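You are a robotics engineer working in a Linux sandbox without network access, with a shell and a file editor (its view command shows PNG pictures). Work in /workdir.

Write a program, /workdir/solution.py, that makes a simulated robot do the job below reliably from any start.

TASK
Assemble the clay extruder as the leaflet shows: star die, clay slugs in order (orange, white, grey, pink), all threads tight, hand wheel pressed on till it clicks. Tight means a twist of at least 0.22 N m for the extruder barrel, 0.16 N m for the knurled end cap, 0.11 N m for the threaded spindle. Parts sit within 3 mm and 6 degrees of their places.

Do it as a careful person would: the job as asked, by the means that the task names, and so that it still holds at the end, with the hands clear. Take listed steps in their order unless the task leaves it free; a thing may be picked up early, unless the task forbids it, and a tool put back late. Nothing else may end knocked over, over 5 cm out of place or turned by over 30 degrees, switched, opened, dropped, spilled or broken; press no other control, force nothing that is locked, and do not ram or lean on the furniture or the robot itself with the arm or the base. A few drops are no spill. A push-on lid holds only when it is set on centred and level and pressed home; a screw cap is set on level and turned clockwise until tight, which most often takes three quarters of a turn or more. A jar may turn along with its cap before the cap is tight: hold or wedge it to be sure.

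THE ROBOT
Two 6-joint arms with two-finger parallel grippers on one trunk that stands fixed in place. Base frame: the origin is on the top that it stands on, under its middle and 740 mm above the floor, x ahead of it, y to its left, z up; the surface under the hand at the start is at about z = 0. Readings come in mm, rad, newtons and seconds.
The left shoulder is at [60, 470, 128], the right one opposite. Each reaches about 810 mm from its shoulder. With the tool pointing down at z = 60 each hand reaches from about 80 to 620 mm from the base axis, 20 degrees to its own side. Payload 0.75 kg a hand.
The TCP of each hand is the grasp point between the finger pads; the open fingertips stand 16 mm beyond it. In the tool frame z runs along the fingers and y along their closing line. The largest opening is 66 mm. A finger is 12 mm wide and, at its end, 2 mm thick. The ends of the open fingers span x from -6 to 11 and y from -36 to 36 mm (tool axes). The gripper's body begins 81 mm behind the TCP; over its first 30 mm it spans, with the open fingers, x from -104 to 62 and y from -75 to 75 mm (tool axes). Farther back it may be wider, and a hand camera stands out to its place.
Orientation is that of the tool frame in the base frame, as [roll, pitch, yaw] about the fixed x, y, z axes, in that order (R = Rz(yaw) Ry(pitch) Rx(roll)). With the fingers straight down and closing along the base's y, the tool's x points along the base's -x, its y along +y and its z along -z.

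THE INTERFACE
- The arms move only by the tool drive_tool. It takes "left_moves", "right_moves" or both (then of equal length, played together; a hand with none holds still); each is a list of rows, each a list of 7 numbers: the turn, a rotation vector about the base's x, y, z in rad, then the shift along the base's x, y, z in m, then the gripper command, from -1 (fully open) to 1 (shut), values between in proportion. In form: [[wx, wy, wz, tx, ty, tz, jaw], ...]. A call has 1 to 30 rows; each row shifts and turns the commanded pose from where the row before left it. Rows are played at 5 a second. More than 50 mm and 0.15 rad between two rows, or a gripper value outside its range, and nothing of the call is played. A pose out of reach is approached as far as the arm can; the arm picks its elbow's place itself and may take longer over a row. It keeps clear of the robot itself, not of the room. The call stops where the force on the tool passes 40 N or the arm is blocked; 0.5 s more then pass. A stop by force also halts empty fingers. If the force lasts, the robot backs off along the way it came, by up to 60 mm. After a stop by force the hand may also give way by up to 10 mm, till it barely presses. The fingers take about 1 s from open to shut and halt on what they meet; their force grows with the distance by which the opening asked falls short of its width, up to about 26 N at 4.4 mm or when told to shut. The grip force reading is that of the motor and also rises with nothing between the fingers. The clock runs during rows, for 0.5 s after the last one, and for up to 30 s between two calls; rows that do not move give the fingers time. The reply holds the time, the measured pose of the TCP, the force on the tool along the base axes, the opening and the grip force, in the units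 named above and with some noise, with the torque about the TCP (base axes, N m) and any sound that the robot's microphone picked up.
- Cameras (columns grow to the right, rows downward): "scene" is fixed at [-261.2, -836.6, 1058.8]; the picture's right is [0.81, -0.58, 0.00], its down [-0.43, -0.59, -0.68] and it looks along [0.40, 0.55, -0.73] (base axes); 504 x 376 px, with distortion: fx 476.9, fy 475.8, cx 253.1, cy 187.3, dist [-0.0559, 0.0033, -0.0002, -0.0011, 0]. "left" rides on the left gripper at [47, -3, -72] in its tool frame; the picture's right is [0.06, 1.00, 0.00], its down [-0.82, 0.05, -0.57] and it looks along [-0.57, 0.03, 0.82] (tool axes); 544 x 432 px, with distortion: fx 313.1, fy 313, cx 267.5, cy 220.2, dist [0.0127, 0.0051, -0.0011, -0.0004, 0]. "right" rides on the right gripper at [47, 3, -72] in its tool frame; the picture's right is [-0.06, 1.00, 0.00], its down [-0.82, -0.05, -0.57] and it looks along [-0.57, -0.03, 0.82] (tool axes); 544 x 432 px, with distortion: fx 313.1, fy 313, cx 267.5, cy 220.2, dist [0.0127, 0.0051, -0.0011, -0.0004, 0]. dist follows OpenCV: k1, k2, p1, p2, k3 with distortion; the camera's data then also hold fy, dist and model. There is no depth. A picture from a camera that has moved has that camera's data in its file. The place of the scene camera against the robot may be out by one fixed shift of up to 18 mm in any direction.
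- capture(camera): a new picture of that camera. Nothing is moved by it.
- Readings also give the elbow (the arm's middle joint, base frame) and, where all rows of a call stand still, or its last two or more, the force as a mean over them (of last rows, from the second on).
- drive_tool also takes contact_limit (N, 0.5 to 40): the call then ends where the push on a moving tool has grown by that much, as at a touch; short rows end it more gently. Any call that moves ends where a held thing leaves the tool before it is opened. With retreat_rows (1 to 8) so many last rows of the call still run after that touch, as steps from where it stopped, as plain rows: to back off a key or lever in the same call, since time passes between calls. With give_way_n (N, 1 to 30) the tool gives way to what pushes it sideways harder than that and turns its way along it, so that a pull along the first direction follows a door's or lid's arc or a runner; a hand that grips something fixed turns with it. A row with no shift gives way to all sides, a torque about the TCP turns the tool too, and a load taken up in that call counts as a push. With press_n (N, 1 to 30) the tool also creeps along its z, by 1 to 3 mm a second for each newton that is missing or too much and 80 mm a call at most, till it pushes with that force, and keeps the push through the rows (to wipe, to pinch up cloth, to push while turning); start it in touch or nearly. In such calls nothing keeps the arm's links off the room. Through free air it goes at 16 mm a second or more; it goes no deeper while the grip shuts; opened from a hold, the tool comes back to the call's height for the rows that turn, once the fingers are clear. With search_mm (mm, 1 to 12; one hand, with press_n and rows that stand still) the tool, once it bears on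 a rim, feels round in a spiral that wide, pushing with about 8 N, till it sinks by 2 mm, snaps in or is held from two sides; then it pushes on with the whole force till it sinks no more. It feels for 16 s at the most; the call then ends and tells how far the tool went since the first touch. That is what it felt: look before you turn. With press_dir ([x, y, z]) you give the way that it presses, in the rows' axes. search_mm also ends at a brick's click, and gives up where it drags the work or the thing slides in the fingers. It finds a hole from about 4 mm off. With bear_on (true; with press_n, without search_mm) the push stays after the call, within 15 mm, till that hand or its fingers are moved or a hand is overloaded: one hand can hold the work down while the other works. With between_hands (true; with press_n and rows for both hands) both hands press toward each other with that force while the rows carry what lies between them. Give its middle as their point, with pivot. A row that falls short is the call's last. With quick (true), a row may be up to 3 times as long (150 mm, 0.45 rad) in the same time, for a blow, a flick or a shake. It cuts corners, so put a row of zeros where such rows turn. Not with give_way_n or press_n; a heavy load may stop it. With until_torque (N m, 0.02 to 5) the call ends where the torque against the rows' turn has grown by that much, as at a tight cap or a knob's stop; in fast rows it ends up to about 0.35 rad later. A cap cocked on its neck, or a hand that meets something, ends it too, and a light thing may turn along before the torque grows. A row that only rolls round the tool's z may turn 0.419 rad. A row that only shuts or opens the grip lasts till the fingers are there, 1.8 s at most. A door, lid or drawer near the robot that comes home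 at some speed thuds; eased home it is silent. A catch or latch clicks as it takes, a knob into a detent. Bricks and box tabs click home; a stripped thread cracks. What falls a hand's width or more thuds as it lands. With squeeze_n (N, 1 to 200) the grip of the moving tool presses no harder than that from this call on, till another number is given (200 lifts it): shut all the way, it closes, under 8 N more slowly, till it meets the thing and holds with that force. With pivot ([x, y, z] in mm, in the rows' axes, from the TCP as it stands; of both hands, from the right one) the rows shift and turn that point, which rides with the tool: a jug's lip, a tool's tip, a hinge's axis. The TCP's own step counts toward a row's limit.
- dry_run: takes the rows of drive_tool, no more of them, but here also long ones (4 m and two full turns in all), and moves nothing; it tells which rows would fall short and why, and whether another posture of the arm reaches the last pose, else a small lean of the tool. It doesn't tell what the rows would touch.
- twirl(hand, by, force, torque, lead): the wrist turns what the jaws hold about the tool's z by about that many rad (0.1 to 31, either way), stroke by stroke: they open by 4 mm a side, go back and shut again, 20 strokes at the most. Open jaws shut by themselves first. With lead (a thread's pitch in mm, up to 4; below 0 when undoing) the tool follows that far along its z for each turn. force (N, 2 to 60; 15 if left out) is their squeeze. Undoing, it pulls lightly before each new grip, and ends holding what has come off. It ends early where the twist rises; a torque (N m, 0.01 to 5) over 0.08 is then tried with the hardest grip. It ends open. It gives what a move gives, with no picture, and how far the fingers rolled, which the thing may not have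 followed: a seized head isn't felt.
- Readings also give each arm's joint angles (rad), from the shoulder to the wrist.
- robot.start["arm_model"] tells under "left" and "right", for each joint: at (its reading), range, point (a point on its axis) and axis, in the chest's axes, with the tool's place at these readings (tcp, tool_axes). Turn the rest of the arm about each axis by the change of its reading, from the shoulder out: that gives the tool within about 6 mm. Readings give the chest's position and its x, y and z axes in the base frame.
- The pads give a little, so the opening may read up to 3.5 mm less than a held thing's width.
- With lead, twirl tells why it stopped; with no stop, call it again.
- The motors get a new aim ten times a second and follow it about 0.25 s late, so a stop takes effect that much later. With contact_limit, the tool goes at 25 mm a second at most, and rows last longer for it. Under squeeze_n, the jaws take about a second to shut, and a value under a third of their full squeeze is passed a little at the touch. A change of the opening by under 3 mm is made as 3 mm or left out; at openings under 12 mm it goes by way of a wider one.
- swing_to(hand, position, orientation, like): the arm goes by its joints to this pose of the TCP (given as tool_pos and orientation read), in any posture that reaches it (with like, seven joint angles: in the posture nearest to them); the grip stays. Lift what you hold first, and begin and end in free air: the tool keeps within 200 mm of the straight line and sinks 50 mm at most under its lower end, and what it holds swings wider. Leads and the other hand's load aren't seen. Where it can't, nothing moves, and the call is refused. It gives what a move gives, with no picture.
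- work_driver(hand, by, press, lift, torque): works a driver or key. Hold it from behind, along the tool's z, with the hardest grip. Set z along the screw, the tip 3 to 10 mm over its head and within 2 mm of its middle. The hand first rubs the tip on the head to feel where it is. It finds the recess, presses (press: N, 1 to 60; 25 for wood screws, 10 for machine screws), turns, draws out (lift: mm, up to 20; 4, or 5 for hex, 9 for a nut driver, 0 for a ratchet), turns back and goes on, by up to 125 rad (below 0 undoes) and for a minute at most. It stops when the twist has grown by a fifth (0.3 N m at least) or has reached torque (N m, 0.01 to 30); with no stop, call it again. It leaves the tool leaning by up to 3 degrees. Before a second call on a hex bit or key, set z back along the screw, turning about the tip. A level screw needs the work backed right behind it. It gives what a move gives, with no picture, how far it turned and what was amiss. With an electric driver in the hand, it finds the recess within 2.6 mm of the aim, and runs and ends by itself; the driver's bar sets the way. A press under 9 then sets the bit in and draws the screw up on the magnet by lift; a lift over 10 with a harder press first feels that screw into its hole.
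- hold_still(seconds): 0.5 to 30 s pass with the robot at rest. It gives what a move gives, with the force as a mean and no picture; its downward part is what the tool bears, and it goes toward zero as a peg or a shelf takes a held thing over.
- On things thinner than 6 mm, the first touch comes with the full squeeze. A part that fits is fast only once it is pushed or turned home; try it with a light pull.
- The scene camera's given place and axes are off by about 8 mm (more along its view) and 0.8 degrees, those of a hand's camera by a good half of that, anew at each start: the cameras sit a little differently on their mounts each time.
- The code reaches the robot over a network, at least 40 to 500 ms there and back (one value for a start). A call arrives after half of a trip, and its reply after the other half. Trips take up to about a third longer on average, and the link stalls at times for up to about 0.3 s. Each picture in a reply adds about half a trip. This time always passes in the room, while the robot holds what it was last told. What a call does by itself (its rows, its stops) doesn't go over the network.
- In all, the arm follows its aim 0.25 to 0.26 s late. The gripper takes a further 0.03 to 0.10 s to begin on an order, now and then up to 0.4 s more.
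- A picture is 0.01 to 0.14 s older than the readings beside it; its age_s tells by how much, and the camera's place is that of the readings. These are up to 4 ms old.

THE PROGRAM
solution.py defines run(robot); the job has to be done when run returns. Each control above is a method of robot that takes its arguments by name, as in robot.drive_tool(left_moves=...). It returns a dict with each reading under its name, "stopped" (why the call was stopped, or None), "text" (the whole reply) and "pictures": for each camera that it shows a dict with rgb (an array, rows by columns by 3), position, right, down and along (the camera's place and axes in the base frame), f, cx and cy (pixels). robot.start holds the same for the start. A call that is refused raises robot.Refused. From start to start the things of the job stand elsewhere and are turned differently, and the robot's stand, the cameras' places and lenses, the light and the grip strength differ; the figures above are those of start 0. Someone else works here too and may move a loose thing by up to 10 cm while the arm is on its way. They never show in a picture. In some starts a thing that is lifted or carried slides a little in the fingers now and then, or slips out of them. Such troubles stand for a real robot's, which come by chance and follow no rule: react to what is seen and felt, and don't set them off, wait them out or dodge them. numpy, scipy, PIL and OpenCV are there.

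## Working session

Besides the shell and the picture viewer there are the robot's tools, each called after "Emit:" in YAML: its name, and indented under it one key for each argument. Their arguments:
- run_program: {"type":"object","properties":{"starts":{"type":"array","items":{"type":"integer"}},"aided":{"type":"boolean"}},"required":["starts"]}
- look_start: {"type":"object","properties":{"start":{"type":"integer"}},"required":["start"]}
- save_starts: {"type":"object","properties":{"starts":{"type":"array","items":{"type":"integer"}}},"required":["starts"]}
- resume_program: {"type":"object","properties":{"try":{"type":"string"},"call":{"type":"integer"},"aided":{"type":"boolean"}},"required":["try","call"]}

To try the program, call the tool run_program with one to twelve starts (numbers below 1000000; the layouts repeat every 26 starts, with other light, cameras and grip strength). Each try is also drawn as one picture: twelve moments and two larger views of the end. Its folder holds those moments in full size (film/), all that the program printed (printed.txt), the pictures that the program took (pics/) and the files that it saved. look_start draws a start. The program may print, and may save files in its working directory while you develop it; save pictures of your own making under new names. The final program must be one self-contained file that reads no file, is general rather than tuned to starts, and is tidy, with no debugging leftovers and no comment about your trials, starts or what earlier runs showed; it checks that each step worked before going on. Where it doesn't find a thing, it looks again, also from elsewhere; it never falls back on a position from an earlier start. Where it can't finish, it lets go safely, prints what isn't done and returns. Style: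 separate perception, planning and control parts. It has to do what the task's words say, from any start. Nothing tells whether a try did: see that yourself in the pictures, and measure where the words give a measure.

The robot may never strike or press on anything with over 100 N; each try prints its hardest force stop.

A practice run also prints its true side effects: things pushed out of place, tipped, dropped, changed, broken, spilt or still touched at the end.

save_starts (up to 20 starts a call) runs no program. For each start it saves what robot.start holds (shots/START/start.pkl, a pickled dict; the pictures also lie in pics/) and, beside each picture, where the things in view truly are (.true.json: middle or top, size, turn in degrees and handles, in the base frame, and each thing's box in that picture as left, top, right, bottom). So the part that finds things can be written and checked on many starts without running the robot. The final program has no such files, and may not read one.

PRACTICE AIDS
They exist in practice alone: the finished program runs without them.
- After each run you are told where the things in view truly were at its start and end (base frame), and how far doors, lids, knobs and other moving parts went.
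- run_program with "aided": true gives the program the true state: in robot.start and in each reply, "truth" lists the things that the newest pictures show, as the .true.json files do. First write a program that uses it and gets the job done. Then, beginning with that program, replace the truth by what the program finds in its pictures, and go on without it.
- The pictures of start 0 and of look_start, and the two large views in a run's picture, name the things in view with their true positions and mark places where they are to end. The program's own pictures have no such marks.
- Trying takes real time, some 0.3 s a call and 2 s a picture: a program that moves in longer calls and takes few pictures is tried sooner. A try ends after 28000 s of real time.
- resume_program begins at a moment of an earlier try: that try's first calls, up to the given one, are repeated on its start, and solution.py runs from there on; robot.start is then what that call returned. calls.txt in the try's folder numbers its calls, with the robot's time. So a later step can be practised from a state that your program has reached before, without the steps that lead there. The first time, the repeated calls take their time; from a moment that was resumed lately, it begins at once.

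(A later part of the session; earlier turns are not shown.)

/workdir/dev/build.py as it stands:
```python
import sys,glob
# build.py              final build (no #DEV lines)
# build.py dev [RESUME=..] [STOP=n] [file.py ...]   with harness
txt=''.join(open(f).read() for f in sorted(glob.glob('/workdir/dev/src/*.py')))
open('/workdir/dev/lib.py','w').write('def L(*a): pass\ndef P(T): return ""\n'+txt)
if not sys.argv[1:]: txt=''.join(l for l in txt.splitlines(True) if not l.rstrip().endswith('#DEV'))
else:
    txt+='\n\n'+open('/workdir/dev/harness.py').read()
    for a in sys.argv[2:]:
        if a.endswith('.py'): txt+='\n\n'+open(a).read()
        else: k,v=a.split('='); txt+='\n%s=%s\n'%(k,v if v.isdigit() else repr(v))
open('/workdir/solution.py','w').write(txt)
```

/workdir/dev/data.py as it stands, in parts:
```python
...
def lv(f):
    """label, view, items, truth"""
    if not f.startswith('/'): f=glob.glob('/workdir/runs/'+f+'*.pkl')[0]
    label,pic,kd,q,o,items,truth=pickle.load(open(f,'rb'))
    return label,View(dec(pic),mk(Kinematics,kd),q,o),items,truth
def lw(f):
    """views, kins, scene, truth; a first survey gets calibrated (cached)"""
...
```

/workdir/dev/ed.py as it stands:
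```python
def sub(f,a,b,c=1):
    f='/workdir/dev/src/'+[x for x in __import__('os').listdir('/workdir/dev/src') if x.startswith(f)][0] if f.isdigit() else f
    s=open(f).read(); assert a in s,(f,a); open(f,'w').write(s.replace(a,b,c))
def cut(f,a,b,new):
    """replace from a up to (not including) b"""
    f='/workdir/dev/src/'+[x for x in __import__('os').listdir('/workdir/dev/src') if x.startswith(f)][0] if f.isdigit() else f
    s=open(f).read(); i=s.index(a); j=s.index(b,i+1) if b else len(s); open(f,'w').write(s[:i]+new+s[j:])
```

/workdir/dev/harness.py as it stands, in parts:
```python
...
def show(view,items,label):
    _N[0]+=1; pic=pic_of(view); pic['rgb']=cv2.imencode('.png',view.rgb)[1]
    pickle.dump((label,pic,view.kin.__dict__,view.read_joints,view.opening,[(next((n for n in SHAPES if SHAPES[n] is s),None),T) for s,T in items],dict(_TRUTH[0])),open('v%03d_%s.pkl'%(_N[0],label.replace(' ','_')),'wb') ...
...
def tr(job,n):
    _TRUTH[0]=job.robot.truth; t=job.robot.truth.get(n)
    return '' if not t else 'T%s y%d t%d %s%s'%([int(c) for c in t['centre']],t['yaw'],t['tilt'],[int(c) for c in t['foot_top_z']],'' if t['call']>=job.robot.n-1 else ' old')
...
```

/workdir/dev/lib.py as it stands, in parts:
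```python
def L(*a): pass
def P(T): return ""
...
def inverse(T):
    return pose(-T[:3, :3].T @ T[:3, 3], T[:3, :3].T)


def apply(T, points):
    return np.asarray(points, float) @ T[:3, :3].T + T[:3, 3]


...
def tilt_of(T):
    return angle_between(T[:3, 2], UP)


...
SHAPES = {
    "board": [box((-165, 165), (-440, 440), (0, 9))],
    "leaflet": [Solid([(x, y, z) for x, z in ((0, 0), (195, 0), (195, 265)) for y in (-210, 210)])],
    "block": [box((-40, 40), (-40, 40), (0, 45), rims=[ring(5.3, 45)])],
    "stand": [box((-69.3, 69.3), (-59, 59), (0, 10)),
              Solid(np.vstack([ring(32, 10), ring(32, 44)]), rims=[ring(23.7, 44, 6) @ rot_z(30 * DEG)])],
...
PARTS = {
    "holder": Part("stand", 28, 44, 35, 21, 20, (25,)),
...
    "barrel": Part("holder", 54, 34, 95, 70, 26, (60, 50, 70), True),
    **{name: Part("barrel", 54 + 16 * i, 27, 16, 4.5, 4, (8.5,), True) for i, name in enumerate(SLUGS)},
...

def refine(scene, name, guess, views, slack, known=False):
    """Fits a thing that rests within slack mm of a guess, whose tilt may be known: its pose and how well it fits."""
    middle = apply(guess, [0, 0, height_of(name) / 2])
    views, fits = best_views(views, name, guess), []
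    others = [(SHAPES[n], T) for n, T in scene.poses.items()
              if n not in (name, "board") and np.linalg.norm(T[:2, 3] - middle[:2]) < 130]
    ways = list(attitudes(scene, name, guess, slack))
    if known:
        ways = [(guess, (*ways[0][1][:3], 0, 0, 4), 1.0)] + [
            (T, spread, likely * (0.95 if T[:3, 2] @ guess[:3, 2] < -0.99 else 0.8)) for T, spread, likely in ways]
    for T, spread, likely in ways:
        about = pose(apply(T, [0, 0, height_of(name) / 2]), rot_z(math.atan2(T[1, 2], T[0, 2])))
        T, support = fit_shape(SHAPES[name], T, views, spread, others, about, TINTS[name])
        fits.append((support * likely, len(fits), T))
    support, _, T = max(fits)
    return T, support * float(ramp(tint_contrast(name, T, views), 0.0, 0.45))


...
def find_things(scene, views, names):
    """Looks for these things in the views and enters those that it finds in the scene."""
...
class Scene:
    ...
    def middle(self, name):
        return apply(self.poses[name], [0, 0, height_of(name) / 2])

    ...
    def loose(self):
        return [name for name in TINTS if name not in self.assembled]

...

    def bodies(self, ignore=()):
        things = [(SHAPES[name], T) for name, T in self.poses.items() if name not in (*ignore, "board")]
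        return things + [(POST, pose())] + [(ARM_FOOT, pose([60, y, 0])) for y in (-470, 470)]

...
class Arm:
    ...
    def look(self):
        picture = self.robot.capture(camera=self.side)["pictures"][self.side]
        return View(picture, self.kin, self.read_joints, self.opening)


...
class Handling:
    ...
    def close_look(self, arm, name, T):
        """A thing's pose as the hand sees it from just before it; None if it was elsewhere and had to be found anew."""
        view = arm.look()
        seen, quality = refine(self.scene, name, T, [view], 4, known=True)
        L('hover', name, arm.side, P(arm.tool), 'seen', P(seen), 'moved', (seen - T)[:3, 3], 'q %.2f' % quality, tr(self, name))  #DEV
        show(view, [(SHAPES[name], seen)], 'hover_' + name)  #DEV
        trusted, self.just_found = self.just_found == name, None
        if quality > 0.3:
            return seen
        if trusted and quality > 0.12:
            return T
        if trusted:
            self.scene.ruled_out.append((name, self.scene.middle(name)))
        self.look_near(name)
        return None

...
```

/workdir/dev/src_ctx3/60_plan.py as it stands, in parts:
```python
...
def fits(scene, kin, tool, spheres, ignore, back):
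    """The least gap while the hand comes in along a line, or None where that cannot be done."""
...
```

View /workdir/out/a.png

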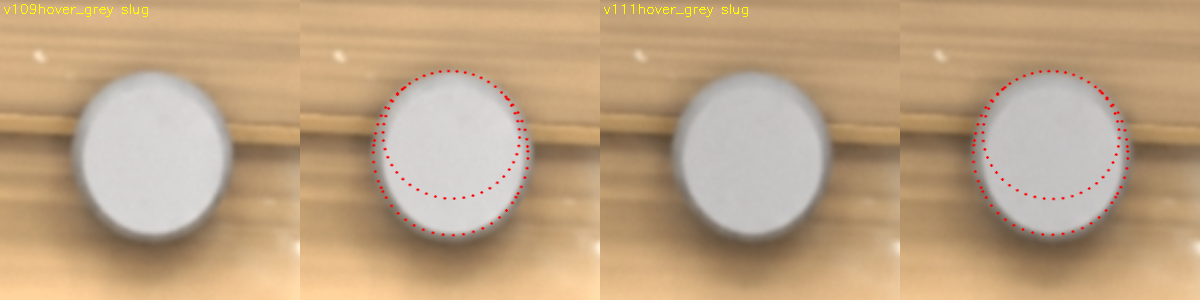

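```bash
cd /workdir/dev && sed -n '47,53p;62,73p;175,180p;186,224p;245,256p' ../runs/052_start63/log.txt | cut -c1-230
```

```text
CHECKPOINT s02 call 87 t 204.6 cpu 33 04:48:34
DONE bring the stand within reach
hover holder right [131.5 -20.6  96.2] tilt 0.8 yaw -99.4 seen [131.4 -18.4  -0.5] tilt 0.0 yaw 80.3 moved [ 1.42  3.62 -0.47] q 0.98 
    settle right 0 [ 2.62 -0.44  0.46] [-0.39  0.28 -0.58  0.14  0.84  0.12] [-1  1  1  1 -1 -1]
    settle right 1 [-0.02 -0.12 -0.6 ] [ 0.04 -0.08  0.27 -0.09 -0.37 -0.18] [-1  1  1  1 -1 -1]
  gripped 0.0 5.7 held [ 1.5 -0.1 38.6] tilt 0.2 yaw 179.7 
TROUBLE seat the die holder the fingers closed to 0 mm, which is not the width of the holder 
  hex yaw 23.7 
set down holder standing [130. -20.   0.] tilt 0.0 yaw -74.9 [131.1 -24.3  31.5] tilt 21.6 yaw 105.0
    fits 0.71 0.71 0.72 [-8.5  0.  30.8] tilt 23.7 yaw 179.8
  in hand [-7.4  0.  30.9] tilt 21.6 yaw 179.9 [ 0.37 -0.   -0.93] 0.71 opening 44.8 at [128.2 -21.5  37.8] tilt 1.0 yaw -74.9 
    settle left 0 [ 1.5  -2.96  4.12] [-0.23 -0.53 -0.05  0.23 -0.45 -0.04] [-1  1  1 -1 -1 -1]
    settle left 1 [-0.61  3.34 -1.4 ] [ 0.03  0.12  0.26 -0.05  0.51 -0.07] [-1  1  1 -1 -1 -1]
    settle left 2 [ 0.29 -0.59 -1.15] [ 0.01  0.15 -0.1  -0.06 -0.14 -0.03] [-1  1  1 -1 -1 -1]
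hover holder right [130.8 -19.6  89.5] tilt 0.6 yaw -98.9 seen [132.2 -16.   -0.6] tilt 0.0 yaw 81.3 moved [ 2.52  3.36 -0.61] q 0.99 
    settle right 0 [0.93 0.1  0.75] [-0.08 -0.11  0.03 -0.1  -0.07  0.17] [-1  1  1 -1 -1 -1]
  gripped 42.6 16.6 held [ 1.2 -1.  37.3] tilt 0.2 yaw -179.8 
  #152 drive_tool {} STOPPED stopped in row 6 (right hand): the held thing left the tool; the commanded pose is now the measured one
TROUBLE seat the die holder the holder slipped out of the right hand 
    fits 0.41 0.58 0.50 [51.5 -0.1 41.1] tilt 55.7 yaw 179.8
  in hand [49.7 -0.1 40.8] tilt 54.9 yaw 179.9 [-0.82  0.   -0.57] 0.58 opening 32.7 at [133.1 -99.9  58.4] tilt 89.6 yaw -66.6 
set down barrel standing [170. -60.   0.] tilt 0.0 yaw -164.9 [174.7 -58.8  64.1] tilt 54.9 yaw 14.9
  #350 drive_tool {} STOPPED stopped in row 20 (right hand): the held thing left the tool; the commanded pose is now the measured one
  #350 HEARD thud
TROUBLE screw the barrel tight the barrel slipped out of the right hand 
    fits 0.50 0.52 0.52 [-45.9  -0.   40.4] tilt 54.5 yaw -179.2
  in hand [-46.1  -0.   39.8] tilt 54.8 yaw -179.4 [ 0.82  0.   -0.58] 0.50 opening 32.7 at [265.3 -10.4  59.4] tilt 89.2 yaw -102.9 
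set down barrel standing [130.   0.   0.] tilt 0.0 yaw -0.4 [135.9  -0.   60.6] tilt 54.8 yaw -180.0
    fits 0.70 0.70 0.70 [-46.3   0.   40.4] tilt 54.8 yaw -179.4
  in hand [-46.3   0.   40.3] tilt 54.8 yaw -179.4 [ 0.82  0.   -0.58] 0.70 opening 32.7 at [132.   -1.6  39.1] tilt 0.6 yaw 0.7 
    settle left 0 [-0.09 -0.06 -0.67] [-0.07  0.46 -0.49  0.25  0.39  0.62] [-1  1  1 -1 -1 -1]
hover barrel right [132.1  -0.6 138.5] tilt 0.7 yaw -96.2 seen [131.    3.7  -0.1] tilt 0.0 yaw 83.1 moved [ 0.91  3.6  -0.05] q 0.63 
    settle right 0 [0.59 1.19 2.34] [-0.05 -0.07 -0.34  0.    0.14  0.34] [-1  1  1 -1 -1  1]
    settle right 1 [ 0.95 -0.62 -0.26] [-0.11 -0.02  0.08 -0.04  0.02 -0.1 ] [-1  1  1 -1 -1  1]
  gripped 32.9 23.3 held [ 2.1 -1.1 87.3] tilt 0.1 yaw 180.0 
    fits 0.49 0.53 0.53 [ 1.6  0.4 85.8] tilt 0.4 yaw 180.0
  in hand [ 1.6  0.4 85.9] tilt 0.4 yaw 180.0 [ 0.   -0.01 -1.  ] 0.53 opening 32.9 at [130.9   1.5  39.3] tilt 1.2 yaw 83.3 
    fits 0.67 0.68 0.68 [ 2.   0.6 85.9] tilt 0.5 yaw 179.9
  in hand [ 2.   0.6 85.9] tilt 0.5 yaw 180.0 [-0.   -0.01 -1.  ] 0.67 opening 32.9 at [ 264.3 -125.5  102.8] tilt 0.8 yaw 60.2 
  aim holder [ 298.7 -154.7   36.2] tilt 0.0 yaw 17.1 moved [-1.41  1.04 -0.83] 0.70 
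    fits 0.59 0.59 0.59 [ 1.7  0.6 85.9] tilt 0.5 yaw 179.9
  in hand [ 1.8  0.6 85.9] tilt 0.5 yaw 180.0 [-0.   -0.01 -1.  ] 0.59 opening 32.9 at [ 298.4 -155.1   84.9] tilt 0.3 yaw 60.1 
    settle right 0 [ 0.22 -1.14 -1.04] [-0.21  0.28 -0.18  0.13  0.32 -0.26] [-1  1  1 -1 -1  1]
    settle right 1 [0.   1.08 0.38] [ 0.07 -0.22  0.21  0.03 -0.39 -0.01] [-1  1  1 -1 -1  1]
    settle right 2 [-0.53 -0.99 -1.2 ] [ 0.05  0.23 -0.07 -0.11  0.26  0.23] [-1  1  1 -1 -1  1]
    settle right 3 [ 0.61 -0.58 -0.78] [ 0.12  0.03  0.11 -0.34 -0.11  0.19] [-1  1  1 -1 -1  1]
  lowered tool [ 299.2 -152.9  159.9] tilt 0.2 yaw -120.0 F [-0.5, 1.2, 0.8] M [-0.05, 0.04, 0.04] op 32.9
  rests -0.836483230263525 tool [ 300.6 -153.6  148.1] tilt 0.6 yaw -120.3 F [0.01, 0.3, 5.04] M [0.04, 0.12, 0.05] op 32.9
  gauge barrel [ 1.8  -0.02 -0.82] was 0.7 0.63 
    settle right 0 [ 0.67 -0.32  2.88] [-0.21 -0.33 -0.12  0.22  0.09  0.04] [-1  1  1  1 -1 -1]
    settle right 1 [-0.47 -0.1   0.39] [ 0.14 -0.1   0.06 -0.2   0.02  0.12] [-1  1  1  1 -1 -1]
  stroke 4.989647314514762 False tool [ 299.7 -155.2  147. ] tilt 0.3 yaw 90.0 F [0.4, 0.9, 3.1] M [0.0, 0.0, 0.07] op 33.8
  gauge barrel [ 1.19  0.15 -0.87] was 0.0 0.65 
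    settle right 0 [-1.51 -0.49 -0.56] [ 0.24  0.02  0.08 -0.23  0.26  0.08] [-1  1  1 -1 -1 -1]
    settle right 1 [0.39 0.73 1.31] [-0.04 -0.14 -0.07  0.12 -0.15 -0.  ] [-1  1  1 -1 -1 -1]
  stroke 4.989545557332346 False tool [ 298.7 -155.4  146.6] tilt 0.4 yaw 89.7 F [-0.4, 0.5, -0.1] M [0.15, -0.02, 0.03] op 32.9
  gauge barrel [ 0.64 -0.48 -0.79] was 0.0 0.66 
    settle right 0 [-1.39 -0.56 -0.63] [ 0.14 -0.    0.13 -0.06  0.2  -0.12] [-1  1  1 -1 -1 -1]
    settle right 1 [-0.22 -0.14 -0.67] [-0.1  -0.06  0.21  0.23 -0.22 -0.01] [-1  1  1 -1 -1 -1]
  stroke 4.980357859096262 False tool [ 299.2 -155.9  148.2] tilt 0.3 yaw 90.3 F [-0.5, -1.3, 2.6] M [0.07, 0.06, 0.06] op 33.8
TURN OVER barrel 
  #442 drive_tool {} STOPPED stopped in row 6 (right hand): the held thing left the tool; the commanded pose is now the measured one
  #442 HEARD thud
TROUBLE screw the barrel tight the barrel slipped out of the right hand 
    fits 0.58 0.57 0.57 [-46.8   0.3  38.7] tilt 55.6 yaw -179.8
  in hand [-46.7   0.2  38.7] tilt 55.6 yaw 179.9 [ 0.82 -0.01 -0.57] 0.58 opening 32.7 at [  80.5 -123.    61.1] tilt 89.9 yaw 15.5 
set down barrel standing [170. -60.   0.] tilt 0.0 yaw -134.8 [166.2 -64.   60.4] tilt 55.6 yaw 44.7
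    fits 0.58 0.59 0.59 [-46.7   0.2  39.1] tilt 55.5 yaw 179.8
  in hand [-46.7   0.2  39. ] tilt 55.5 yaw 179.9 [ 0.82 -0.01 -0.57] 0.58 opening 32.7 at [169.9 -59.1  30.4] tilt 0.6 yaw -134.6 
    settle right 0 [0.77 1.   0.22] [-0.47 -0.11 -0.23  0.14 -0.75 -0.37] [-1  1  1 -1  1  1]
hover barrel right [167.5 -62.3 140.4] tilt 0.7 yaw -110.5 seen [169.8 -61.7  -0.1] tilt 0.0 yaw 69.2 moved [ 0.58 -0.66 -0.11] q 0.68 
    settle right 0 [-0.9   0.5  -0.31] [ 0.19  0.22 -0.27 -0.12  0.31  0.36] [-1  1  1  1 -1  1]
    settle right 1 [ 0.21 -0.49  0.08] [-0.01 -0.11  0.15 -0.08 -0.09  0.17] [-1  1  1  1 -1  1]
  gripped 33.1 22.8 held [ 1.8 -0.5 86.9] tilt 0.1 yaw -179.8 
  #522 drive_tool {} STOPPED stopped in row 6 (right hand): the held thing left the tool; the commanded pose is now the measured one
TROUBLE screw the barrel tight the barrel slipped out of the right hand 
```

```bash
cd /workdir/dev && cat src/70_arm.py src/55_measure.py src/30_things.py
```

```text
# ======================================================================================
# Control: one arm
# ======================================================================================

# How far a joint's aim must lead it, at least, before friction lets it go.
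DEAD_BAND = np.array([0.21, 0.40, 0.26, 0.075, 0.075, 0.2]) * DEG
# How far the joints hang below their aims under the arm's weight.
SAG = np.array([0, 0.75, 0.4, 0, 0, 0]) * DEG


class Arm:
    """Moves one arm in calibrated coordinates and makes up for its joints' friction."""

    def __init__(self, robot, side):
        self.robot, self.side = robot, side
        self.kin = Kinematics(side, robot.start)
        self.jaw = -1.0
        self.load, self.held = None, None  # the name of what it holds, and its pose in the tool frame
        self.lead = np.zeros(6)  # where each joint's aim lies within its dead band
        self.take(robot.start)

    def take(self, reply):
        self.reply = reply
        R = Rotation.from_euler("xyz", reply[self.side + "_orientation"]).as_matrix()
        read = np.delete(reply[self.side + "_joint angles"], 2)
        from_pose = self.kin.joints(pose(reply[self.side + "_tool_pos"], R))
        agree = from_pose is not None and np.abs(from_pose - read).max() < 0.02
        self.read_joints = from_pose if agree else read

    @property
    def joints(self):
        return self.read_joints + self.kin.offsets

    @property
    def tool(self):
        return self.kin.tool(self.joints)

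    @property
    def carried(self):
        """The pose of the held part."""
        return self.tool @ self.held

    @property
    def opening(self):
        return self.reply[self.side + "_gripper_width"]

    @property
    def twist(self):
        """The torque that holds against a clockwise turn."""
        return self.reply[self.side + "_moment"][2]

    def send(self, rows, **options):
        """Plays rows; tells whether a stop that was asked for ended them."""
        rows = [[*map(float, row), float(self.jaw)] for row in rows]
        self.take(self.robot.drive_tool(**{self.side + "_moves": rows}, **options))
        if self.load and (self.opening < width_in_pads(self.load, self.held) / 2 or "left the tool" in str(self.reply["stopped"])):
            name, self.load = self.load, None
            raise Trouble(f"the {name} slipped out of the {self.side} hand")
        if self.reply["stopped"] and not {"until_torque", "search_mm"} & set(options):
            raise Trouble(self.reply["stopped"])
        return bool(self.reply["stopped"])

    def still(self, count=1, **options):
        return self.send(np.zeros((count, 6)), **options)

    def set_jaw(self, opening):
        self.jaw = 1 - 2 * min(opening, FULL_OPENING) / FULL_OPENING

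    def grip(self, opening, **options):
        self.set_jaw(opening)
        self.still(2, **options)

    def play(self, moves, rest=0, **options):
        """Plays a row for each joint move (all counted from here), then rest rows that stand still."""
        moves = np.vstack([np.zeros(6), moves])
        poses = [self.kin.tool(q) for q in self.read_joints + self.lead - SAG + moves]
        rows = []
        for a, b, step in zip(poses, poses[1:], np.diff(moves, axis=0)):
            turn, shift = vec_rot(b[:3, :3] @ a[:3, :3].T), (b[:3, 3] - a[:3, 3]) / 1000
            parts = 1 + int(max(np.linalg.norm(turn) / (0.149 if step[:5].any() else 0.41), np.linalg.norm(shift) / 0.049))
            rows += [np.r_[turn, shift] / parts] * parts
            self.lead = np.clip(self.lead + step, -DEAD_BAND, DEAD_BAND)
        rows += [np.zeros(6)] * rest
        return any(self.send(rows[i:i + 30], **options) for i in range(0, len(rows), 30))

    def follow(self, path, pace=45.0, rest=0, **options):
        """Runs along a list of postures, starting and ending gently; pace is mm a row."""
        corners = np.array([self.joints, *path])
        dense = [corners[0]]
        for a, b in zip(corners, corners[1:]):
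            dense.extend(np.linspace(a, b, 2 + int(np.abs(b - a).max() / 0.03))[1:])
        poses = np.array([self.kin.tool(q) for q in dense])
        shifts = np.linalg.norm(np.diff(poses[:, :3, 3], axis=0), axis=1)
        turns = np.linalg.norm(vec_rot(poses[1:, :3, :3] @ poses[:-1, :3, :3].transpose(0, 2, 1)), axis=1)
        effort = np.r_[0, np.cumsum(np.maximum(shifts / pace, turns / 0.135) + 1e-9)]
        steps = np.arange(int(effort[-1]) + 3)
        speeds = np.minimum(1, 0.45 * (1 + np.minimum(steps, steps[::-1])))
        marks = np.cumsum(speeds) / speeds.sum() * effort[-1]
        moves = np.array([np.interp(marks, effort, q) for q in np.transpose(dense)]).T - corners[0]
        lead, leads = self.lead, []
        for step in np.diff(moves, axis=0, prepend=0):
            lead = np.clip(lead + step * 6, -DEAD_BAND, DEAD_BAND)
            leads.append(lead - self.lead)
        return self.play(moves + leads, rest, **options)

    def posture(self, T):
        q = self.kin.joints(T)
        if q is None or self.kin.to_limits(q) < 0:
            raise Trouble(f"the {self.side} arm cannot reach {np.round(T[:3, 3])}")
        return q

    def glide(self, T, pace=20.0, **options):
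        """Moves in a straight line."""
        return self.follow([self.posture(step) for step in between(self.tool, T, 15.0)], pace, **options)

    def rise(self, height):
        """Moves straight up, or where the joints forbid that, swings up about the shoulder."""
        steps = [self.kin.joints(T) for T in between(self.tool, shifted(self.tool, height * UP), 15.0)]
        if any(q is None or self.kin.to_limits(q) < 0 for q in steps):
            steps = [self.joints - [0, height / self.kin.bearing(self.tool[:3, 3])[1], 0, 0, 0, 0]]
        self.follow(steps, 20.0, rest=1)

    def settle(self, T, within=0.5, way=None):
        """Brings the TCP, or the foot of what is held, to its place in T, from behind or from a given way.

        Joints that slide slowly stop where they should, so each try is a short stroke of them all.
        """
        goal, point = self.posture(T), self.held[:3, 3] if self.load else np.zeros(3)
        stroke = self.posture(backed_off(T, 8) if way is None else shifted(T, 8 * way)) - goal
        way = np.where(stroke < 0, -1, 1)
        stroke = way * np.maximum(np.abs(stroke), 3 * DEAD_BAND + 0.5 * DEG)
        misses = []
        for slack in within + 0.15 * np.arange(8):
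            end = goal - self.joints - way * DEAD_BAND - self.lead
            self.play([(end + stroke) / 2, *np.linspace(end + stroke, end, 10)], rest=1)
            miss = apply(T, point) - apply(self.tool, point)
            L('    settle', self.side, len(misses), miss, np.degrees(goal - self.joints), -way)  #DEV
            if np.hypot(*miss[:2]) < slack and abs(miss[2]) < 0.6 + slack:
                break
            misses.append(np.linalg.norm(miss))
            if len(misses) > 2 and min(misses[-2:]) > 4:
                raise Trouble(f"something holds the {self.side} hand {misses[-1]:.0f} mm off its place")

    def roll(self, to, step=0.4, rest=1, **options):
        """Rolls the wrist alone to an angle. The other joints slip to their aims meanwhile."""
        by = to - self.joints[5]
        stopped = self.play(np.linspace(0, [0, 0, 0, 0, 0, by], 2 + int(abs(by) / step))[1:], rest, **options)
        if abs(by) > 2:
            self.lead[:5] = 0
        return stopped

    def turn(self, by, step, rest=1, **options):
        """Turns what is held clockwise about the upright through its foot."""
        angles = np.linspace(0, -by, 2 + int(abs(by) / step))[1:]
        return self.play([self.posture(spun(self.tool, a, self.carried[:3, 3])) - self.joints for a in angles], rest, **options)

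    def press(self, force, most=45.0):
        """Lets what is held sink under a light push until it rests, or has gone so far."""
        start = height = self.tool[2, 3]
        for _ in range(8):
            self.still(8, press_n=force, press_dir=[0, 0, -1])
            height, before = self.tool[2, 3], height
            if before - height < 1 or start - height > most:
                break

    def look(self):
        picture = self.robot.capture(camera=self.side)["pictures"][self.side]
        return View(picture, self.kin, self.read_joints, self.opening)
# ======================================================================================
# Perception: measuring from close by
# ======================================================================================


def turn_to_corners(T, views):
    """The holder's pose with its x axis on a corner of the hexagon, whose tips shine beside the tube."""
    shine = np.zeros(60)
    for view in views:
        points = apply(T, ring(22.6, 16, 360))
        uv = view.project(points)
        facing = (unit(view.eye - points) * unit(points - apply(T, [0, 0, 16]))).sum(1) > 0.05
        white = sample(view.smooth, uv).min(1)
        peaks = (white - np.maximum(np.roll(white, 12), np.roll(white, -12))) * facing * view.shows(uv)
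        shine += np.maximum(peaks, 0).reshape(6, 60).sum(0)
    shine = sum(np.roll(shine, k) * (5 - abs(k)) for k in range(-4, 5))
    L('  shine', shine.max(), np.median(shine), shine.argmax())  #DEV
    return T @ pose(R=rot_z(shine.argmax() * DEG))


def fit_mounted(scene, name, view, spread, others=()):
    """Fits the stand, the block or a part of the extruder about its known pose."""
    others = [*others, *((SHAPES[n], scene.poses[n]) for n in ("stand", *scene.assembled) if n != name)]
    return fit_shape(SHAPES[name], scene.poses[name], [view], spread, others)


def height_in_tube(scene, name, view):
    """How far above its seat a part lies in its tube, by the size of the dark gap about it; None if it isn't seen.

    A slug's own face is in shade, but the wall next to it mirrors its colour.
    """
    logs, radius = np.log(view.smooth.max(2) + 10), SHAPES[name][0].high[0]
    offsets = np.array(list(itertools.product(*[np.arange(-3, 3.1, 0.5)] * 2, np.arange(-24, 20.1))))
    faces = apply(scene.seat(name), height_of(name) * UP) + offsets[:, None]
    lit, gap = (sample(logs, view.project(faces + ring(radius + step, 0, 24)))
                for step in ((0.1, -1.4) if name in SLUGS else (-2.0, -0.3)))
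    clarity = np.tanh(1.5 * (lit - gap)).mean(1)
    L('  in tube', name, offsets[clarity.argmax()], '%.2f' % clarity.max())  #DEV
    return offsets[clarity.argmax(), 2] if clarity.max() > 0.55 else None


def shade_in_hand(T, view):
    """How light a held slug is against the table, as a logarithm."""
    return float(np.median(sample(against_wood(view), view.project(slug_top(T)))[:, 2]))


def fit_held(name, held, view):
    """A held part's pose in the tool frame and how well it fits; it may have slid since it was last seen."""
    pads = view.tool @ pose([PAD_X, 0, 8])
    fits = [fit_shape(SHAPES[name], view.tool @ held, [view], spread, about=pads)
            for spread in ((0.4,) * 6, (2, 0.5, 1, 2, 2, 2), (4, 0.5, 5, 2, 10, 2))]
    L('    fits %.2f %.2f %.2f' % tuple(f[1] for f in fits), P(inverse(view.tool) @ fits[2][0]))  #DEV
    T, support = fits[np.argmax([support - doubt for (_, support), doubt in zip(fits, (0, 0.03, 0.11))])]
    return inverse(view.tool) @ T, support


# ======================================================================================
# Models: the things (each stands on its own z = 0, with its axis along z)
# ======================================================================================

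BOARD = np.array([330.0, 880.0, 9.0])
SLUGS = ("orange slug", "white slug", "grey slug", "pink slug")
SHAPES = {
    "board": [box((-165, 165), (-440, 440), (0, 9))],
    "leaflet": [Solid([(x, y, z) for x, z in ((0, 0), (195, 0), (195, 265)) for y in (-210, 210)])],
    "block": [box((-40, 40), (-40, 40), (0, 45), rims=[ring(5.3, 45)])],
    "stand": [box((-69.3, 69.3), (-59, 59), (0, 10)),
              Solid(np.vstack([ring(32, 10), ring(32, 44)]), rims=[ring(23.7, 44, 6) @ rot_z(30 * DEG)])],
    "holder": [turned([(22, 16.8), (22, 34), (21.2, 35)], rims=[(19, 35), (10.5, 0)])],
    **dict.fromkeys(("star die", "square die"), [turned([(16, 0), (17, 1), (17, 8), (16, 9)], rims=[(16, 0), (16, 9)])]),
    "barrel": [turned([(16.55, 0), (17.1, 2.5), (17.1, 92.5), (16.55, 95)], rims=[(15.3, 0), (15.3, 95)],
                      bands=[(17.1, 10.7), (17.1, 84.3)])],
    **dict.fromkeys(SLUGS, [turned([(12.45, 0), (14.2, 4), (14.7, 8), (14.2, 12), (12.45, 16)])]),
    "piston": [turned([(13.6, 0), (14, 1.3), (14, 16.7), (13, 18)])],
    "cap": [turned([(22.3, 0), (22.3, 21.5), (21.3, 23)], rims=[(6.6, 23), (18.95, 0)])],
    "spindle": [turned([(3.5, 0), (4.8, 2), (4.8, 82)]), turned([(13, 82), (14, 83), (14, 95), (13, 96)], rims=[(13, 96)]),
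                turned([(4.7, 96), (4.7, 107), (3.8, 108)], rims=[(3.8, 108)])],
    "wheel": [turned([(27, 0), (27, 13.2), (22, 17), (5, 19)])],
}
BARREL_MOUTHS = [cylinder(15.3, 0, 1)], [cylinder(15.3, 94, 95)]
HOLDER_SOLE = [cylinder(20, 0, 1)]
BALANCE = {"barrel": 47.5, "spindle": 71.0}  # where the long parts have their centres of mass


def height_of(name):
    return max(solid.high[2] for solid in SHAPES[name])


def upended(name, T):
    """The pose of a thing in the same place with its ends swapped."""
    return T @ pose([0, 0, height_of(name)], rot_y(np.pi))


@dataclass(frozen=True)
class Part:
    """Where a part goes and how it is handled."""
    base: str  # what it goes in or on
    seat: float  # how high its foot ends over the stand's
    width: float  # between the pads
    height: float
    tips: float  # how high the fingertips stay when it is taken from above
    squeeze: float
    side_holds: tuple  # heights on its axis at which it can be taken from the side
    either_way_up: bool = False


@dataclass(frozen=True)
class Thread:
    travel: float  # from where the part first rests to its seat
    pitch: float
    tight: float  # the twist that it must take, in N m
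    firm: float  # a twist that it takes only at the very end of its thread


# In the leaflet's order.
PARTS = {
    "holder": Part("stand", 28, 44, 35, 21, 20, (25,)),
    "star die": Part("holder", 45, 34, 9, 4.8, 15, (4.5, 6.5), True),
    "barrel": Part("holder", 54, 34, 95, 70, 26, (60, 50, 70), True),
    **{name: Part("barrel", 54 + 16 * i, 27, 16, 4.5, 4, (8.5,), True) for i, name in enumerate(SLUGS)},
    "piston": Part("barrel", 118, 28, 18, 10.0, 15, (9,), True),
    "cap": Part("barrel", 139, 44.5, 23, 7, 20, (12,)),
    "spindle": Part("cap", 137, 28, 108, 80, 26, (89, 62, 50, 36)),
    "wheel": Part("spindle", 233, 54, 19, 3, 26, (8,)),
}
THREADS = {"barrel": Thread(6.5, 2, 0.22, 0.36), "cap": Thread(6, 2, 0.16, 0.34), "spindle": Thread(20.7, 5, 0.11, 0.22)}
SHAFT = 9.6  # the width of the spindle below its collar
BLOCK_FLOOR = 5.0  # how high the spindle's foot stands in the block
```

```bash
cd /workdir/dev && cp -r src src_ctx11a && cat > e1.py <<'EOF'
from ed import *
sub('50','''def refine(scene, name, guess, views, slack, known=False):
    """Fits a thing that rests within slack mm of a guess, whose tilt may be known: its pose and how well it fits."""
''','''def refine(scene, name, guess, views, slack, doubt=None):
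    """Fits a thing that rests within slack mm of a guess: its pose and how well it fits.

    With a doubt, the guess's own tilt is preferred, and others count only for that share.
    """
''')
sub('50','''    if known:
        ways = [(guess, (*ways[0][1][:3], 0, 0, 4), 1.0)] + [
            (T, spread, likely * (0.95 if T[:3, 2] @ guess[:3, 2] < -0.99 else 0.8)) for T, spread, likely in ways]
''','''    if doubt is not None:
        ways = [(guess, (*ways[0][1][:3], 0, 0, 4), 1.0)] + [
            (T, spread, likely * (0.95 if T[:3, 2] @ guess[:3, 2] < -0.99 else doubt)) for T, spread, likely in ways]
''')
sub('50','''        fits.append((support * likely, len(fits), T))
''','''        fits.append((support * likely * (0.6 if scene.sunk(name, T) > 5 else 1.0), len(fits), T))
''')
sub('60','''    def bodies(self, ignore=()):
''','''    def sunk(self, name, T):
        """How deep a pose would have a loose part reach into the board or the stand's plate."""
        corners = apply(T, np.vstack([solid.corners for solid in SHAPES[name]]))
        return max([(SHAPES[under][0].high - np.abs(apply(inverse(self.poses[under]), corners))).min(1).max()
                    for under in ("board", "stand") if under in self.poses and name in PARTS], default=0.0)

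    def bodies(self, ignore=()):
''')
cut('80','''        view = arm.look()
        seen, quality = refine(self.scene, name, T, [view], 4, known=True)''','''        if trusted:
            self.scene.ruled_out''','''        view, trusted, self.just_found = arm.look(), self.just_found == name, None
        seen, quality = refine(self.scene, name, T, [view], 4, doubt=0.0 if trusted else 0.8)
        L('hover', name, arm.side, P(arm.tool), 'seen', P(seen), 'moved', (seen - T)[:3, 3], 'q %.2f' % quality, tr(self, name))  #DEV
        show(view, [(SHAPES[name], seen)], 'hover_' + name)  #DEV
        if quality > 0.3 and abs(seen[:3, 2] @ T[:3, 2]) > 0.96:
            return seen
        if trusted and quality > 0.12:
            return T
''')
EOF
cat ed.py; python3 e1.py; grep -n "known=" -r src *.py | grep -v "^lib.py\|^e[0-9]*.py" | head; sed -n '/def close_look/,/def pick/p' src/80_job.py
```

```text
def sub(f,a,b,c=1):
    f='/workdir/dev/src/'+[x for x in __import__('os').listdir('/workdir/dev/src') if x.startswith(f)][0] if f.isdigit() else f
    s=open(f).read(); assert a in s,(f,a); open(f,'w').write(s.replace(a,b,c))
def cut(f,a,b,new):
    """replace from a up to (not including) b"""
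    f='/workdir/dev/src/'+[x for x in __import__('os').listdir('/workdir/dev/src') if x.startswith(f)][0] if f.isdigit() else f
    s=open(f).read(); i=s.index(a); j=s.index(b,i+1) if b else len(s); open(f,'w').write(s[:i]+new+s[j:])
data.py:18:    views=[View(dec(p),kins[s],q,o) for s,p,q,o in out]; sc=Scene(); sc.__dict__.update(sd); sc.ends_known=dict(sc.ends_known) if isinstance(sc.ends_known,dict) else {}
harness.py:37:    if isinstance(job.scene.ends_known,set): job.scene.ends_known={}
tp.py:46:        V,sc,truth=td.setup(f); sc.ends_known={}; find_things(sc,V,sc.loose()); sc.clutter=find_clutter(sc,V); sc.fits=[]
    def close_look(self, arm, name, T):
        """A thing's pose as the hand sees it from just before it; None if it was elsewhere and had to be found anew."""
        view, trusted, self.just_found = arm.look(), self.just_found == name, None
        seen, quality = refine(self.scene, name, T, [view], 4, doubt=0.0 if trusted else 0.8)
        L('hover', name, arm.side, P(arm.tool), 'seen', P(seen), 'moved', (seen - T)[:3, 3], 'q %.2f' % quality, tr(self, name))  #DEV
        show(view, [(SHAPES[name], seen)], 'hover_' + name)  #DEV
        if quality > 0.3 and abs(seen[:3, 2] @ T[:3, 2]) > 0.96:
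            return seen
        if trusted and quality > 0.12:
            return T
        if trusted:
            self.scene.ruled_out.append((name, self.scene.middle(name)))
        self.look_near(name)
        return None

    def pick(self, name, grasp):
```

```bash
cd /workdir/dev && python3 build.py dev && cat td.py | head -60; ls ../runs/052_start63 | grep "^w"; sed -n 1,40p data.py
```

```text
from data import *
from multiprocessing import Pool
cv2.setNumThreads(1)
def check(sc,truth,names):
    names=[n for n in names if n in truth]
    d={n:sc.middle(n)-truth[n]['centre'] for n in names if n in sc.poses}
    sh=np.median(list(d.values()),0)*[1,1,0]; o=[]
    for n in names:
        if n not in d: o.append(n+' MISSING'); continue
        e=d[n]-sh; t=np.degrees(tilt_of(sc.poses[n])); tt=truth[n]['tilt']; bad=np.linalg.norm(e)>9 or (min(abs(t-tt),abs(180-t-tt)) if n not in ('cap','holder','wheel') else abs(t-tt))>6
        if bad or sc.quality.get(n,1)<LOW: o.append('%s%s q%.2f %s'%('!!' if bad else '',n,sc.quality.get(n,0),'%s t%d/%d'%(np.round(e),t,tt) if bad else ''))
    return '; '.join(o)
LOW=0.4
def setup(f):
    V,k,sc,truth=lw(f)
    G=float(os.environ.get('GAIN',1))
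    if G!=1: V=[View(dict(rgb=np.clip(v.rgb*G,0,255).astype(np.uint8),f=v.focal[0],fy=v.focal[1],cx=v.middle[0]+.5,cy=v.middle[1]+.5,dist=v.dist),v.kin,v.read_joints,v.opening) for v in V]
    if f.endswith('survey.pkl'): sc.poses['board']=find_board(sc.specks,V)
    if 'leaflet' not in sc.poses:
        l=find_leaflet(V)
        if l is not None: sc.poses['leaflet']=l
    sc.quality={}; sc.fits=[]
    return V,sc,truth
def rivals(sc,truth):
    o={}
    for n,T,q in sc.fits:
        m=apply(T,[0,0,height_of(n)/2]); near=min(truth,key=lambda k:np.linalg.norm(m-truth[k]['centre'])); d=np.linalg.norm(m-truth[near]['centre'])
        if (d>20 or TINTS.get(near)!=TINTS[n]) and q>0.35: o[n]=max(o.get(n,(0,)),(round(q,2),near if d<40 else str(np.round(m))))
    return ' RIVALS '+' '.join('%s %s %s,'%(n,*v) for n,v in o.items()) if o else ''
def one(f):
    V,sc,truth=setup(f); t1=time.time(); names=sc.loose()
    for n in names:
        if n!='stand' or not sc.assembled: sc.poses.pop(n,None)
    find_things(sc,V,names); t2=time.time(); sc.clutter=find_clutter(sc,V)
    pickle.dump(sc.__dict__,open(f[:-4]+'.sc','wb'))
    return '%s %.0fs %s %s c%d'%(f[14:].split('_s')[0]+'_'+f.split('start')[1][:-4].replace('_again','').replace('_survey',''),t2-t1,check(sc,truth,names)+rivals(sc,truth),np.abs(np.diff(sc.__dict__.get('lights',[0,0]))),len(sc.clutter)//3)
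if __name__=='__main__':
    fs=[f for a in sys.argv[1:] for f in sorted(glob.glob('/workdir/runs/'+a+'*.pkl')) if 'near' not in f and '/w0' in f or '/w1' in f and 'near' not in f]
    with Pool(2) as p:
        for r in p.imap(one,fs): print(r,flush=True)
w001_survey.pkl
w009_near.pkl
w011_recover.pkl
w016_recover.pkl
w017_again.pkl
w048_recover.pkl
w060_recover.pkl
w065_near.pkl
w070_recover.pkl
w110_recover.pkl
w112_recover.pkl
w114_recover.pkl
w116_recover.pkl
import sys,os,pickle,time,glob; sys.path.insert(0,'/workdir/dev')
from lib import *
np.set_printoptions(precision=2,suppress=True,linewidth=200)
def mk(c,d): o=c.__new__(c); o.__dict__.update(d); return o
def dec(pic):
    pic=dict(pic)
    if pic['rgb'].ndim<3: pic['rgb']=cv2.imdecode(pic['rgb'],1)
    return pic
def lv(f):
    """label, view, items, truth"""
    if not f.startswith('/'): f=glob.glob('/workdir/runs/'+f+'*.pkl')[0]
    label,pic,kd,q,o,items,truth=pickle.load(open(f,'rb'))
    return label,View(dec(pic),mk(Kinematics,kd),q,o),items,truth
def lw(f):
    """views, kins, scene, truth; a first survey gets calibrated (cached)"""
    if not f.startswith('/'): f=glob.glob('/workdir/runs/'+f+'*.pkl')[0]
    start,out,kd,sd,truth=pickle.load(open(f,'rb')); kins={s:mk(Kinematics,d) for s,d in kd.items()}
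    views=[View(dec(p),kins[s],q,o) for s,p,q,o in out]; sc=Scene(); sc.__dict__.update(sd); sc.ends_known=dict(sc.ends_known) if isinstance(sc.ends_known,dict) else {}
    if f.endswith('survey.pkl'):
        c=f[:-4]+'.cal'
        if not os.path.exists(c):
            pts=calibrate(views); pickle.dump(({s:(k.offsets,k.mount) for s,k in kins.items()},pts),open(c,'wb'))
        cal,pts=pickle.load(open(c,'rb'))
        for s,k in kins.items(): k.offsets,k.mount=cal[s]
        for v in views: v.place()
        sc.specks=pts
    return views,kins,sc,truth
def crop(v,c,half=40,size=300,draw=None,text=None):
    uv=v.project(np.array(c,float)); s=size/2/(half*v.focal[0]/np.linalg.norm(v.eye-c))
    M=np.array([[-s,0,size/2+s*uv[0]],[0,-s,size/2+s*uv[1]]])
    im=cv2.warpAffine(v.rgb[...,::-1],M,(size,size),flags=cv2.INTER_CUBIC)
    if draw is not None:
        for p in draw: cv2.circle(im,tuple(np.round((M@[*p,1])*16).astype(int)),12,(0,0,255),-1,cv2.LINE_AA,4)
    if text: cv2.putText(im,text,(3,13),0,0.45,(0,255,255),1)
    return im
def sheet(ims,cols,out='/workdir/out/a.png'):
    while len(ims)%cols: ims.append(ims[0]*0)
    cv2.imwrite(out,np.vstack([np.hstack(ims[i:i+cols]) for i in range(0,len(ims),cols)]))
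def name_of(label): return label.split('_',1)[1].replace('_',' ')
def lck(path):
```

```bash
cd /workdir/dev && cat > t11.py <<'EOF'
from data import *
V,k,sc,truth=lw('052_start63/w110')
find_things(sc,V,sc.loose())
T=sc.poses['grey slug']; print('survey',T[:3,3],np.degrees(tilt_of(T)),sc.middle('grey slug'), 'board', sc.poses['board'][:3,3])
for f in ('v109','v111','v113'):
    l,v,items,t=lv('052_start63/'+f)
    for d in (0.8,0.0):
        s,q=refine(sc,'grey slug',T,[v],4,doubt=d); print(f,d,s[:3,3],np.degrees(tilt_of(s)),q,sc.sunk('grey slug',s))
    print('  old', sc.sunk('grey slug',items[0][1]))
EOF
python3 t11.py; timeout 550 python3 td.py '049_start*/w001' 2>&1 | cut -c1-250
```

```text
survey [201.66  17.04   6.11] 29.93356668701119 [197.67  17.07  13.04] board [369.44  -2.83   0.  ]
v109 0.8 [200.76  15.52   4.45] 26.20741224652475 0.4379280380288121 1.7733182481657082
v109 0.0 [202.32  14.92   6.21] 29.93356668701119 0.4360852326149798 0.5569924000495803
  old 7.835823183584893
v111 0.8 [200.48  15.67   4.38] 25.69742481652097 0.44613671985575515 1.5241487743898006
v111 0.0 [202.13  14.96   6.21] 29.93356668701119 0.43573491714038365 0.4414561142814364
  old 7.628757407905624
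v113 0.8 [200.88  15.05   5.65] 29.93356668701119 0.5123880892520982 0.5883377030506551
v113 0.0 [200.88  15.05   5.65] 29.93356668701119 0.5123880892520982 0.5883377030506551
  old 7.280765348956379
049_29/w001 23s  [0.4] c14
049_39/w001 22s  [0.26] c56
049_40/w001 21s  [0.1] c44
049_41/w001 22s  [0.16] c37
049_42/w001 17s  [0.26] c35
049_43/w001 17s  [0.04] c35
049_45/w001 17s  RIVALS white slug 0.36 barrel, grey slug 0.36 barrel, [0.17] c32
049_48/w001 15s  [0.33] c39
049_49/w001 15s  [0.18] c41
049_50/w001 15s  [0.08] c31
049_51/w001 15s  RIVALS white slug 0.38 spindle, grey slug 0.38 spindle, [0.17] c34
049_60/w001 14s !!orange slug q0.63 [ 1.  1. -2.] t23/38 [0.17] c59
```

```bash
cd /workdir/dev && ls ../runs/052_start61 | grep -v "^v[0-9]\|^s[0-9]" ; for s in 61 62 63 64 65 66 67 68 69 70 71 72; do echo -n "$s: "; head -1 ../runs/052_start$s/log.txt | tr ';' '\n' | grep "white\|grey" | sed 's/q0...\|!!//g' | tr '\n' ' '; grep -h "shade" ../runs/052_start$s/log.txt | tr '\n' ' '; echo; done; cat sm.py
```

```text
calls.txt
film
film.png
log.txt
pics
printed.txt
raw.txt
solution.py
w001_survey.pkl
w006_near.pkl
w026_near.pkl
61:  white slug   at [ 214. -143.   17.]  grey slug   at [ 195. -366.   17.]   shade 0.11 
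62:  white slug   at [ 247. -397.   17.]  grey slug   at [ 198. -104.   13.]   shade 0.20 
63:  white slug   at [ 319. -158.   17.]  grey slug   at [200.  18.  13.]   shade 0.13 
64:  white slug   at [ 317. -280.   17.]  grey slug   at [ 282. -123.   16.]   shade 0.13 
65:  white slug   at [ 262. -232.   17.]  grey slug   at [ 185. -337.    8.]   shade 0.14 
66:  white slug   at [ 150. -184.    8.]  grey slug   at [ 276. -323.   17.]   shade 0.14 
67:  white slug   at [ 213. -313.   17.]  grey slug   at [ 294. -249.   16.]   shade 0.18 
68:  white slug   at [ 313. -322.   17.]  grey slug   at [118. -27.   7.]   shade 0.08 
69:  white slug   at [ 212. -263.   17.]  grey slug   at [220. -19.  16.]   shade 0.22 
70:  white slug   at [ 265. -265.   17.]  grey slug   at [ 314. -365.   17.]   shade 0.16 
71:  white slug   at [ 242. -189.   17.]  grey slug   at [ 259. -268.   17.]   shade 0.12 
72:  white slug   at [115. -99.   8.]  grey slug   at [ 320. -163.   17.]   shade 0.14 
import sys,glob,re,ast,os
import numpy as np
for d in sorted((d for a in sys.argv[1:] for d in glob.glob('/workdir/runs/%s*'%a)),key=lambda d:(d[:17],int(d.split('start')[1]))):
    if not os.path.exists(d+'/log.txt'): continue
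    t=open(d+'/log.txt').read(); ls=t.splitlines()
    done=[l for l in ls if l.startswith('DONE')]
    ck=[l for l in ls if l.startswith('CHECKPOINT')]
    print(d[14:],'done',len(done),'t',ck[-1].split()[5] if ck else '', 'relay',t.count('\nrelay'),'setdown',t.count('\nset down'),'push',t.count('\n  eased'),'flip',t.count('\nTURN OVER'),'surv',len(glob.glob(d+'/w*again.pkl')),'near',len(glob.glob(d+'/w*near.pkl')),
      'tw',' '.join(re.findall(r'most (\S+)',t)),'tube',' '.join('%d/%s'%(float(a),b[1:]) for a,b in re.findall(r'in tube [a-z ]+\[.* +(\S+?) *\] (\S+)',t)),'wheel',' '.join(x.split()[-1] for x in re.findall(r'gauge wheel \[(.*?) *\]',t)))
    for l in ls:
        if l.startswith(('TROUBLE','NUDGE','SLID','  SHORT')) or ('TRUTH MOVED' in l and 'MOVED leaflet' in l) or ('HEARD' in l and 'snap' not in l): print('     ',re.sub(r'\.0\b','',l.strip())[:170])
    p=open(d+'/printed.txt').read().strip().splitlines() if os.path.exists(d+'/printed.txt') else []
    if p and 'assembled' not in p[-1]: print('   =>',p[-1][:110])
```

```bash
cd /workdir/dev && python3 build.py dev RESUME=052_start63/s07 STOP=9 && cat harness.py | head -70
```

```text
import pickle, os, sys, time, traceback
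np.set_printoptions(precision=2,suppress=True,linewidth=250)
_LOG=open('log.txt','a')
RESUME=None; STOP=None
def L(*a): print(*a,file=_LOG,flush=True)
SHORT={'cast extruder stand':'stand','six-sided die holder':'holder','orange clay slug':'orange slug','white clay slug':'white slug','grey clay slug':'grey slug','pink clay slug':'pink slug','extruder piston':'piston','extruder barrel':'barrel','knurled end cap':'cap','threaded spindle':'spindle','hand wheel':'wheel','extruder ware board':'board','spindle block':'block','clay extruder leaflet':'leaflet'}
class Spy:
    def __init__(s,robot,n=0):
        s.r=robot; s.n=n; s.start=robot.start; s.Refused=robot.Refused; s.truth={}; s.note(robot.start); s.raw=open('raw.txt','a')
    def note(s,rep):
        t=rep.get('truth') or []
        for th in (t if isinstance(t,list) else t['things']):
            n=SHORT.get(th['name'],th['name']); old=s.truth.get(n); th['call']=s.n; s.truth[n]=th
            job=s.__dict__.get('job')
            if old and job and n in job.scene.poses and n not in job.scene.assembled and np.linalg.norm(np.array(old['centre'])-th['centre'])>4 and np.linalg.norm(job.scene.middle(n)-th['centre'])>14:
                L('  TRUTH MOVED',n,old['centre'],old['tilt'],'->',th['centre'],th['tilt'],'calls',old['call'],s.n)
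    def __getattr__(s,k):
        if k.startswith('__'): raise AttributeError(k)
        f=getattr(s.r,k)
        def g(**kw):
            rep=f(**kw); s.n+=1; s.note(rep); s.last=rep
            opts={a:b for a,b in kw.items() if not a.endswith('_moves')}
            print('#',s.n,k,opts,[(a,len(b)) for a,b in kw.items() if a.endswith('_moves')],file=s.raw); print(rep.get('text'),file=s.raw,flush=True)
            if rep.get('stopped') and 'torque grew' not in rep['stopped']: L('  #%d'%s.n,k,opts,'STOPPED',rep['stopped'])
            if rep.get('heard'): L('  #%d'%s.n,'HEARD',rep['heard'])
            return rep
        return g
def save(job,label):
    d=dict(job.__dict__); d['robot']=None; d['fitter']=job.fitter.side; d['scene']=job.scene.__dict__
    d['arms']={s:a.__dict__|{'kin':a.kin.__dict__,'robot':None,'reply':{k:v for k,v in a.reply.items() if k!='pictures'}} for s,a in job.arms.items()}
    pickle.dump((job.robot.n,d,job.robot.truth),open(label+'.ck','wb'))
    L('CHECKPOINT',label,'call',job.robot.n,'t',job.fitter.reply.get('time_s'),'cpu %.0f'%time.process_time(),time.strftime('%X'))
def restore(robot,path):
    n,d,truth=pickle.load(open('/workdir/runs/'+path+'.ck','rb')); robot.n=n; robot.truth=truth
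    def mk(c,dd): o=c.__new__(c); o.__dict__.update(dd); return o
    job=mk(Assembly,d); job.robot=robot; job.scene=mk(Scene,d['scene'])
    if isinstance(job.scene.ends_known,set): job.scene.ends_known={}
    job.arms={s:mk(Arm,a) for s,a in d['arms'].items()}; job.fitter=job.arms[d['fitter']]
    for a in job.arms.values(): a.kin=mk(Kinematics,a.kin); a.robot=robot
    return job
TRIES=5
def dev_job(job):
    job.done=0
    if RESUME: job=restore(job.robot,RESUME)
    job.robot.job=job
    return job
class Enough(BaseException): pass
def dev_done(job,words):
    job.done+=1; save(job,'s%02d'%job.done); L('DONE',words)
    if STOP and job.done>=STOP: job.attempt=lambda *a: False
def dev_end(job):
    L('END',{n:(t['centre'],t['tilt']) for n,t in job.robot.truth.items() if n in PARTS},'t',job.fitter.reply.get('time_s'))
def P(T): return '%s tilt %.1f yaw %.1f'%(np.round(T[:3,3],1),np.degrees(min(tilt_of(T),np.pi-tilt_of(T))),np.degrees(yaw_of(T)))
_N=[0]
def pic_of(view): return dict(rgb=view.rgb,f=view.focal[0],fy=view.focal[1],cx=view.middle[0]+.5,cy=view.middle[1]+.5,dist=view.dist)
def show(view,items,label):
    _N[0]+=1; pic=pic_of(view); pic['rgb']=cv2.imencode('.png',view.rgb)[1]
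    pickle.dump((label,pic,view.kin.__dict__,view.read_joints,view.opening,[(next((n for n in SHAPES if SHAPES[n] is s),None),T) for s,T in items],dict(_TRUTH[0])),open('v%03d_%s.pkl'%(_N[0],label.replace(' ','_')),'wb'))
_TRUTH=[{}]
def keep_views(job,views,label):
    _N[0]+=1; out=[]
    for v in views:
        pic=pic_of(v); pic['rgb']=cv2.imencode('.png',v.rgb)[1]; out.append((job.arm_of(v.kin).side,pic,v.read_joints,v.opening))
    start={k:v for k,v in job.robot.start.items() if k!='pictures'}
    pickle.dump((start,out,{s:a.kin.__dict__ for s,a in job.arms.items()},job.scene.__dict__,job.robot.truth),open('w%03d_%s.pkl'%(_N[0],label),'wb'))
def report(job,names):
    sc=job.scene; truth=job.robot.truth
    d={n:sc.middle(n)-truth[n]['centre'] for n in sc.poses if n in truth and n in TINTS and n!='leaflet'}
    sh=np.median(list(d.values()),0)*[1,1,0] if d else 0
    L('FOUND shift',sh,'; '.join('%s %s'%(n,'MISSING' if n not in sc.poses else 'q%.2f %s'%(sc.quality.get(n,0),'' if n in d and np.linalg.norm(d[n]-sh)<3.5 else '!!%s at %s'%(np.round(d[n]-sh) if n in d else '',np.round(sc.middle(n))))) for n in names))
```

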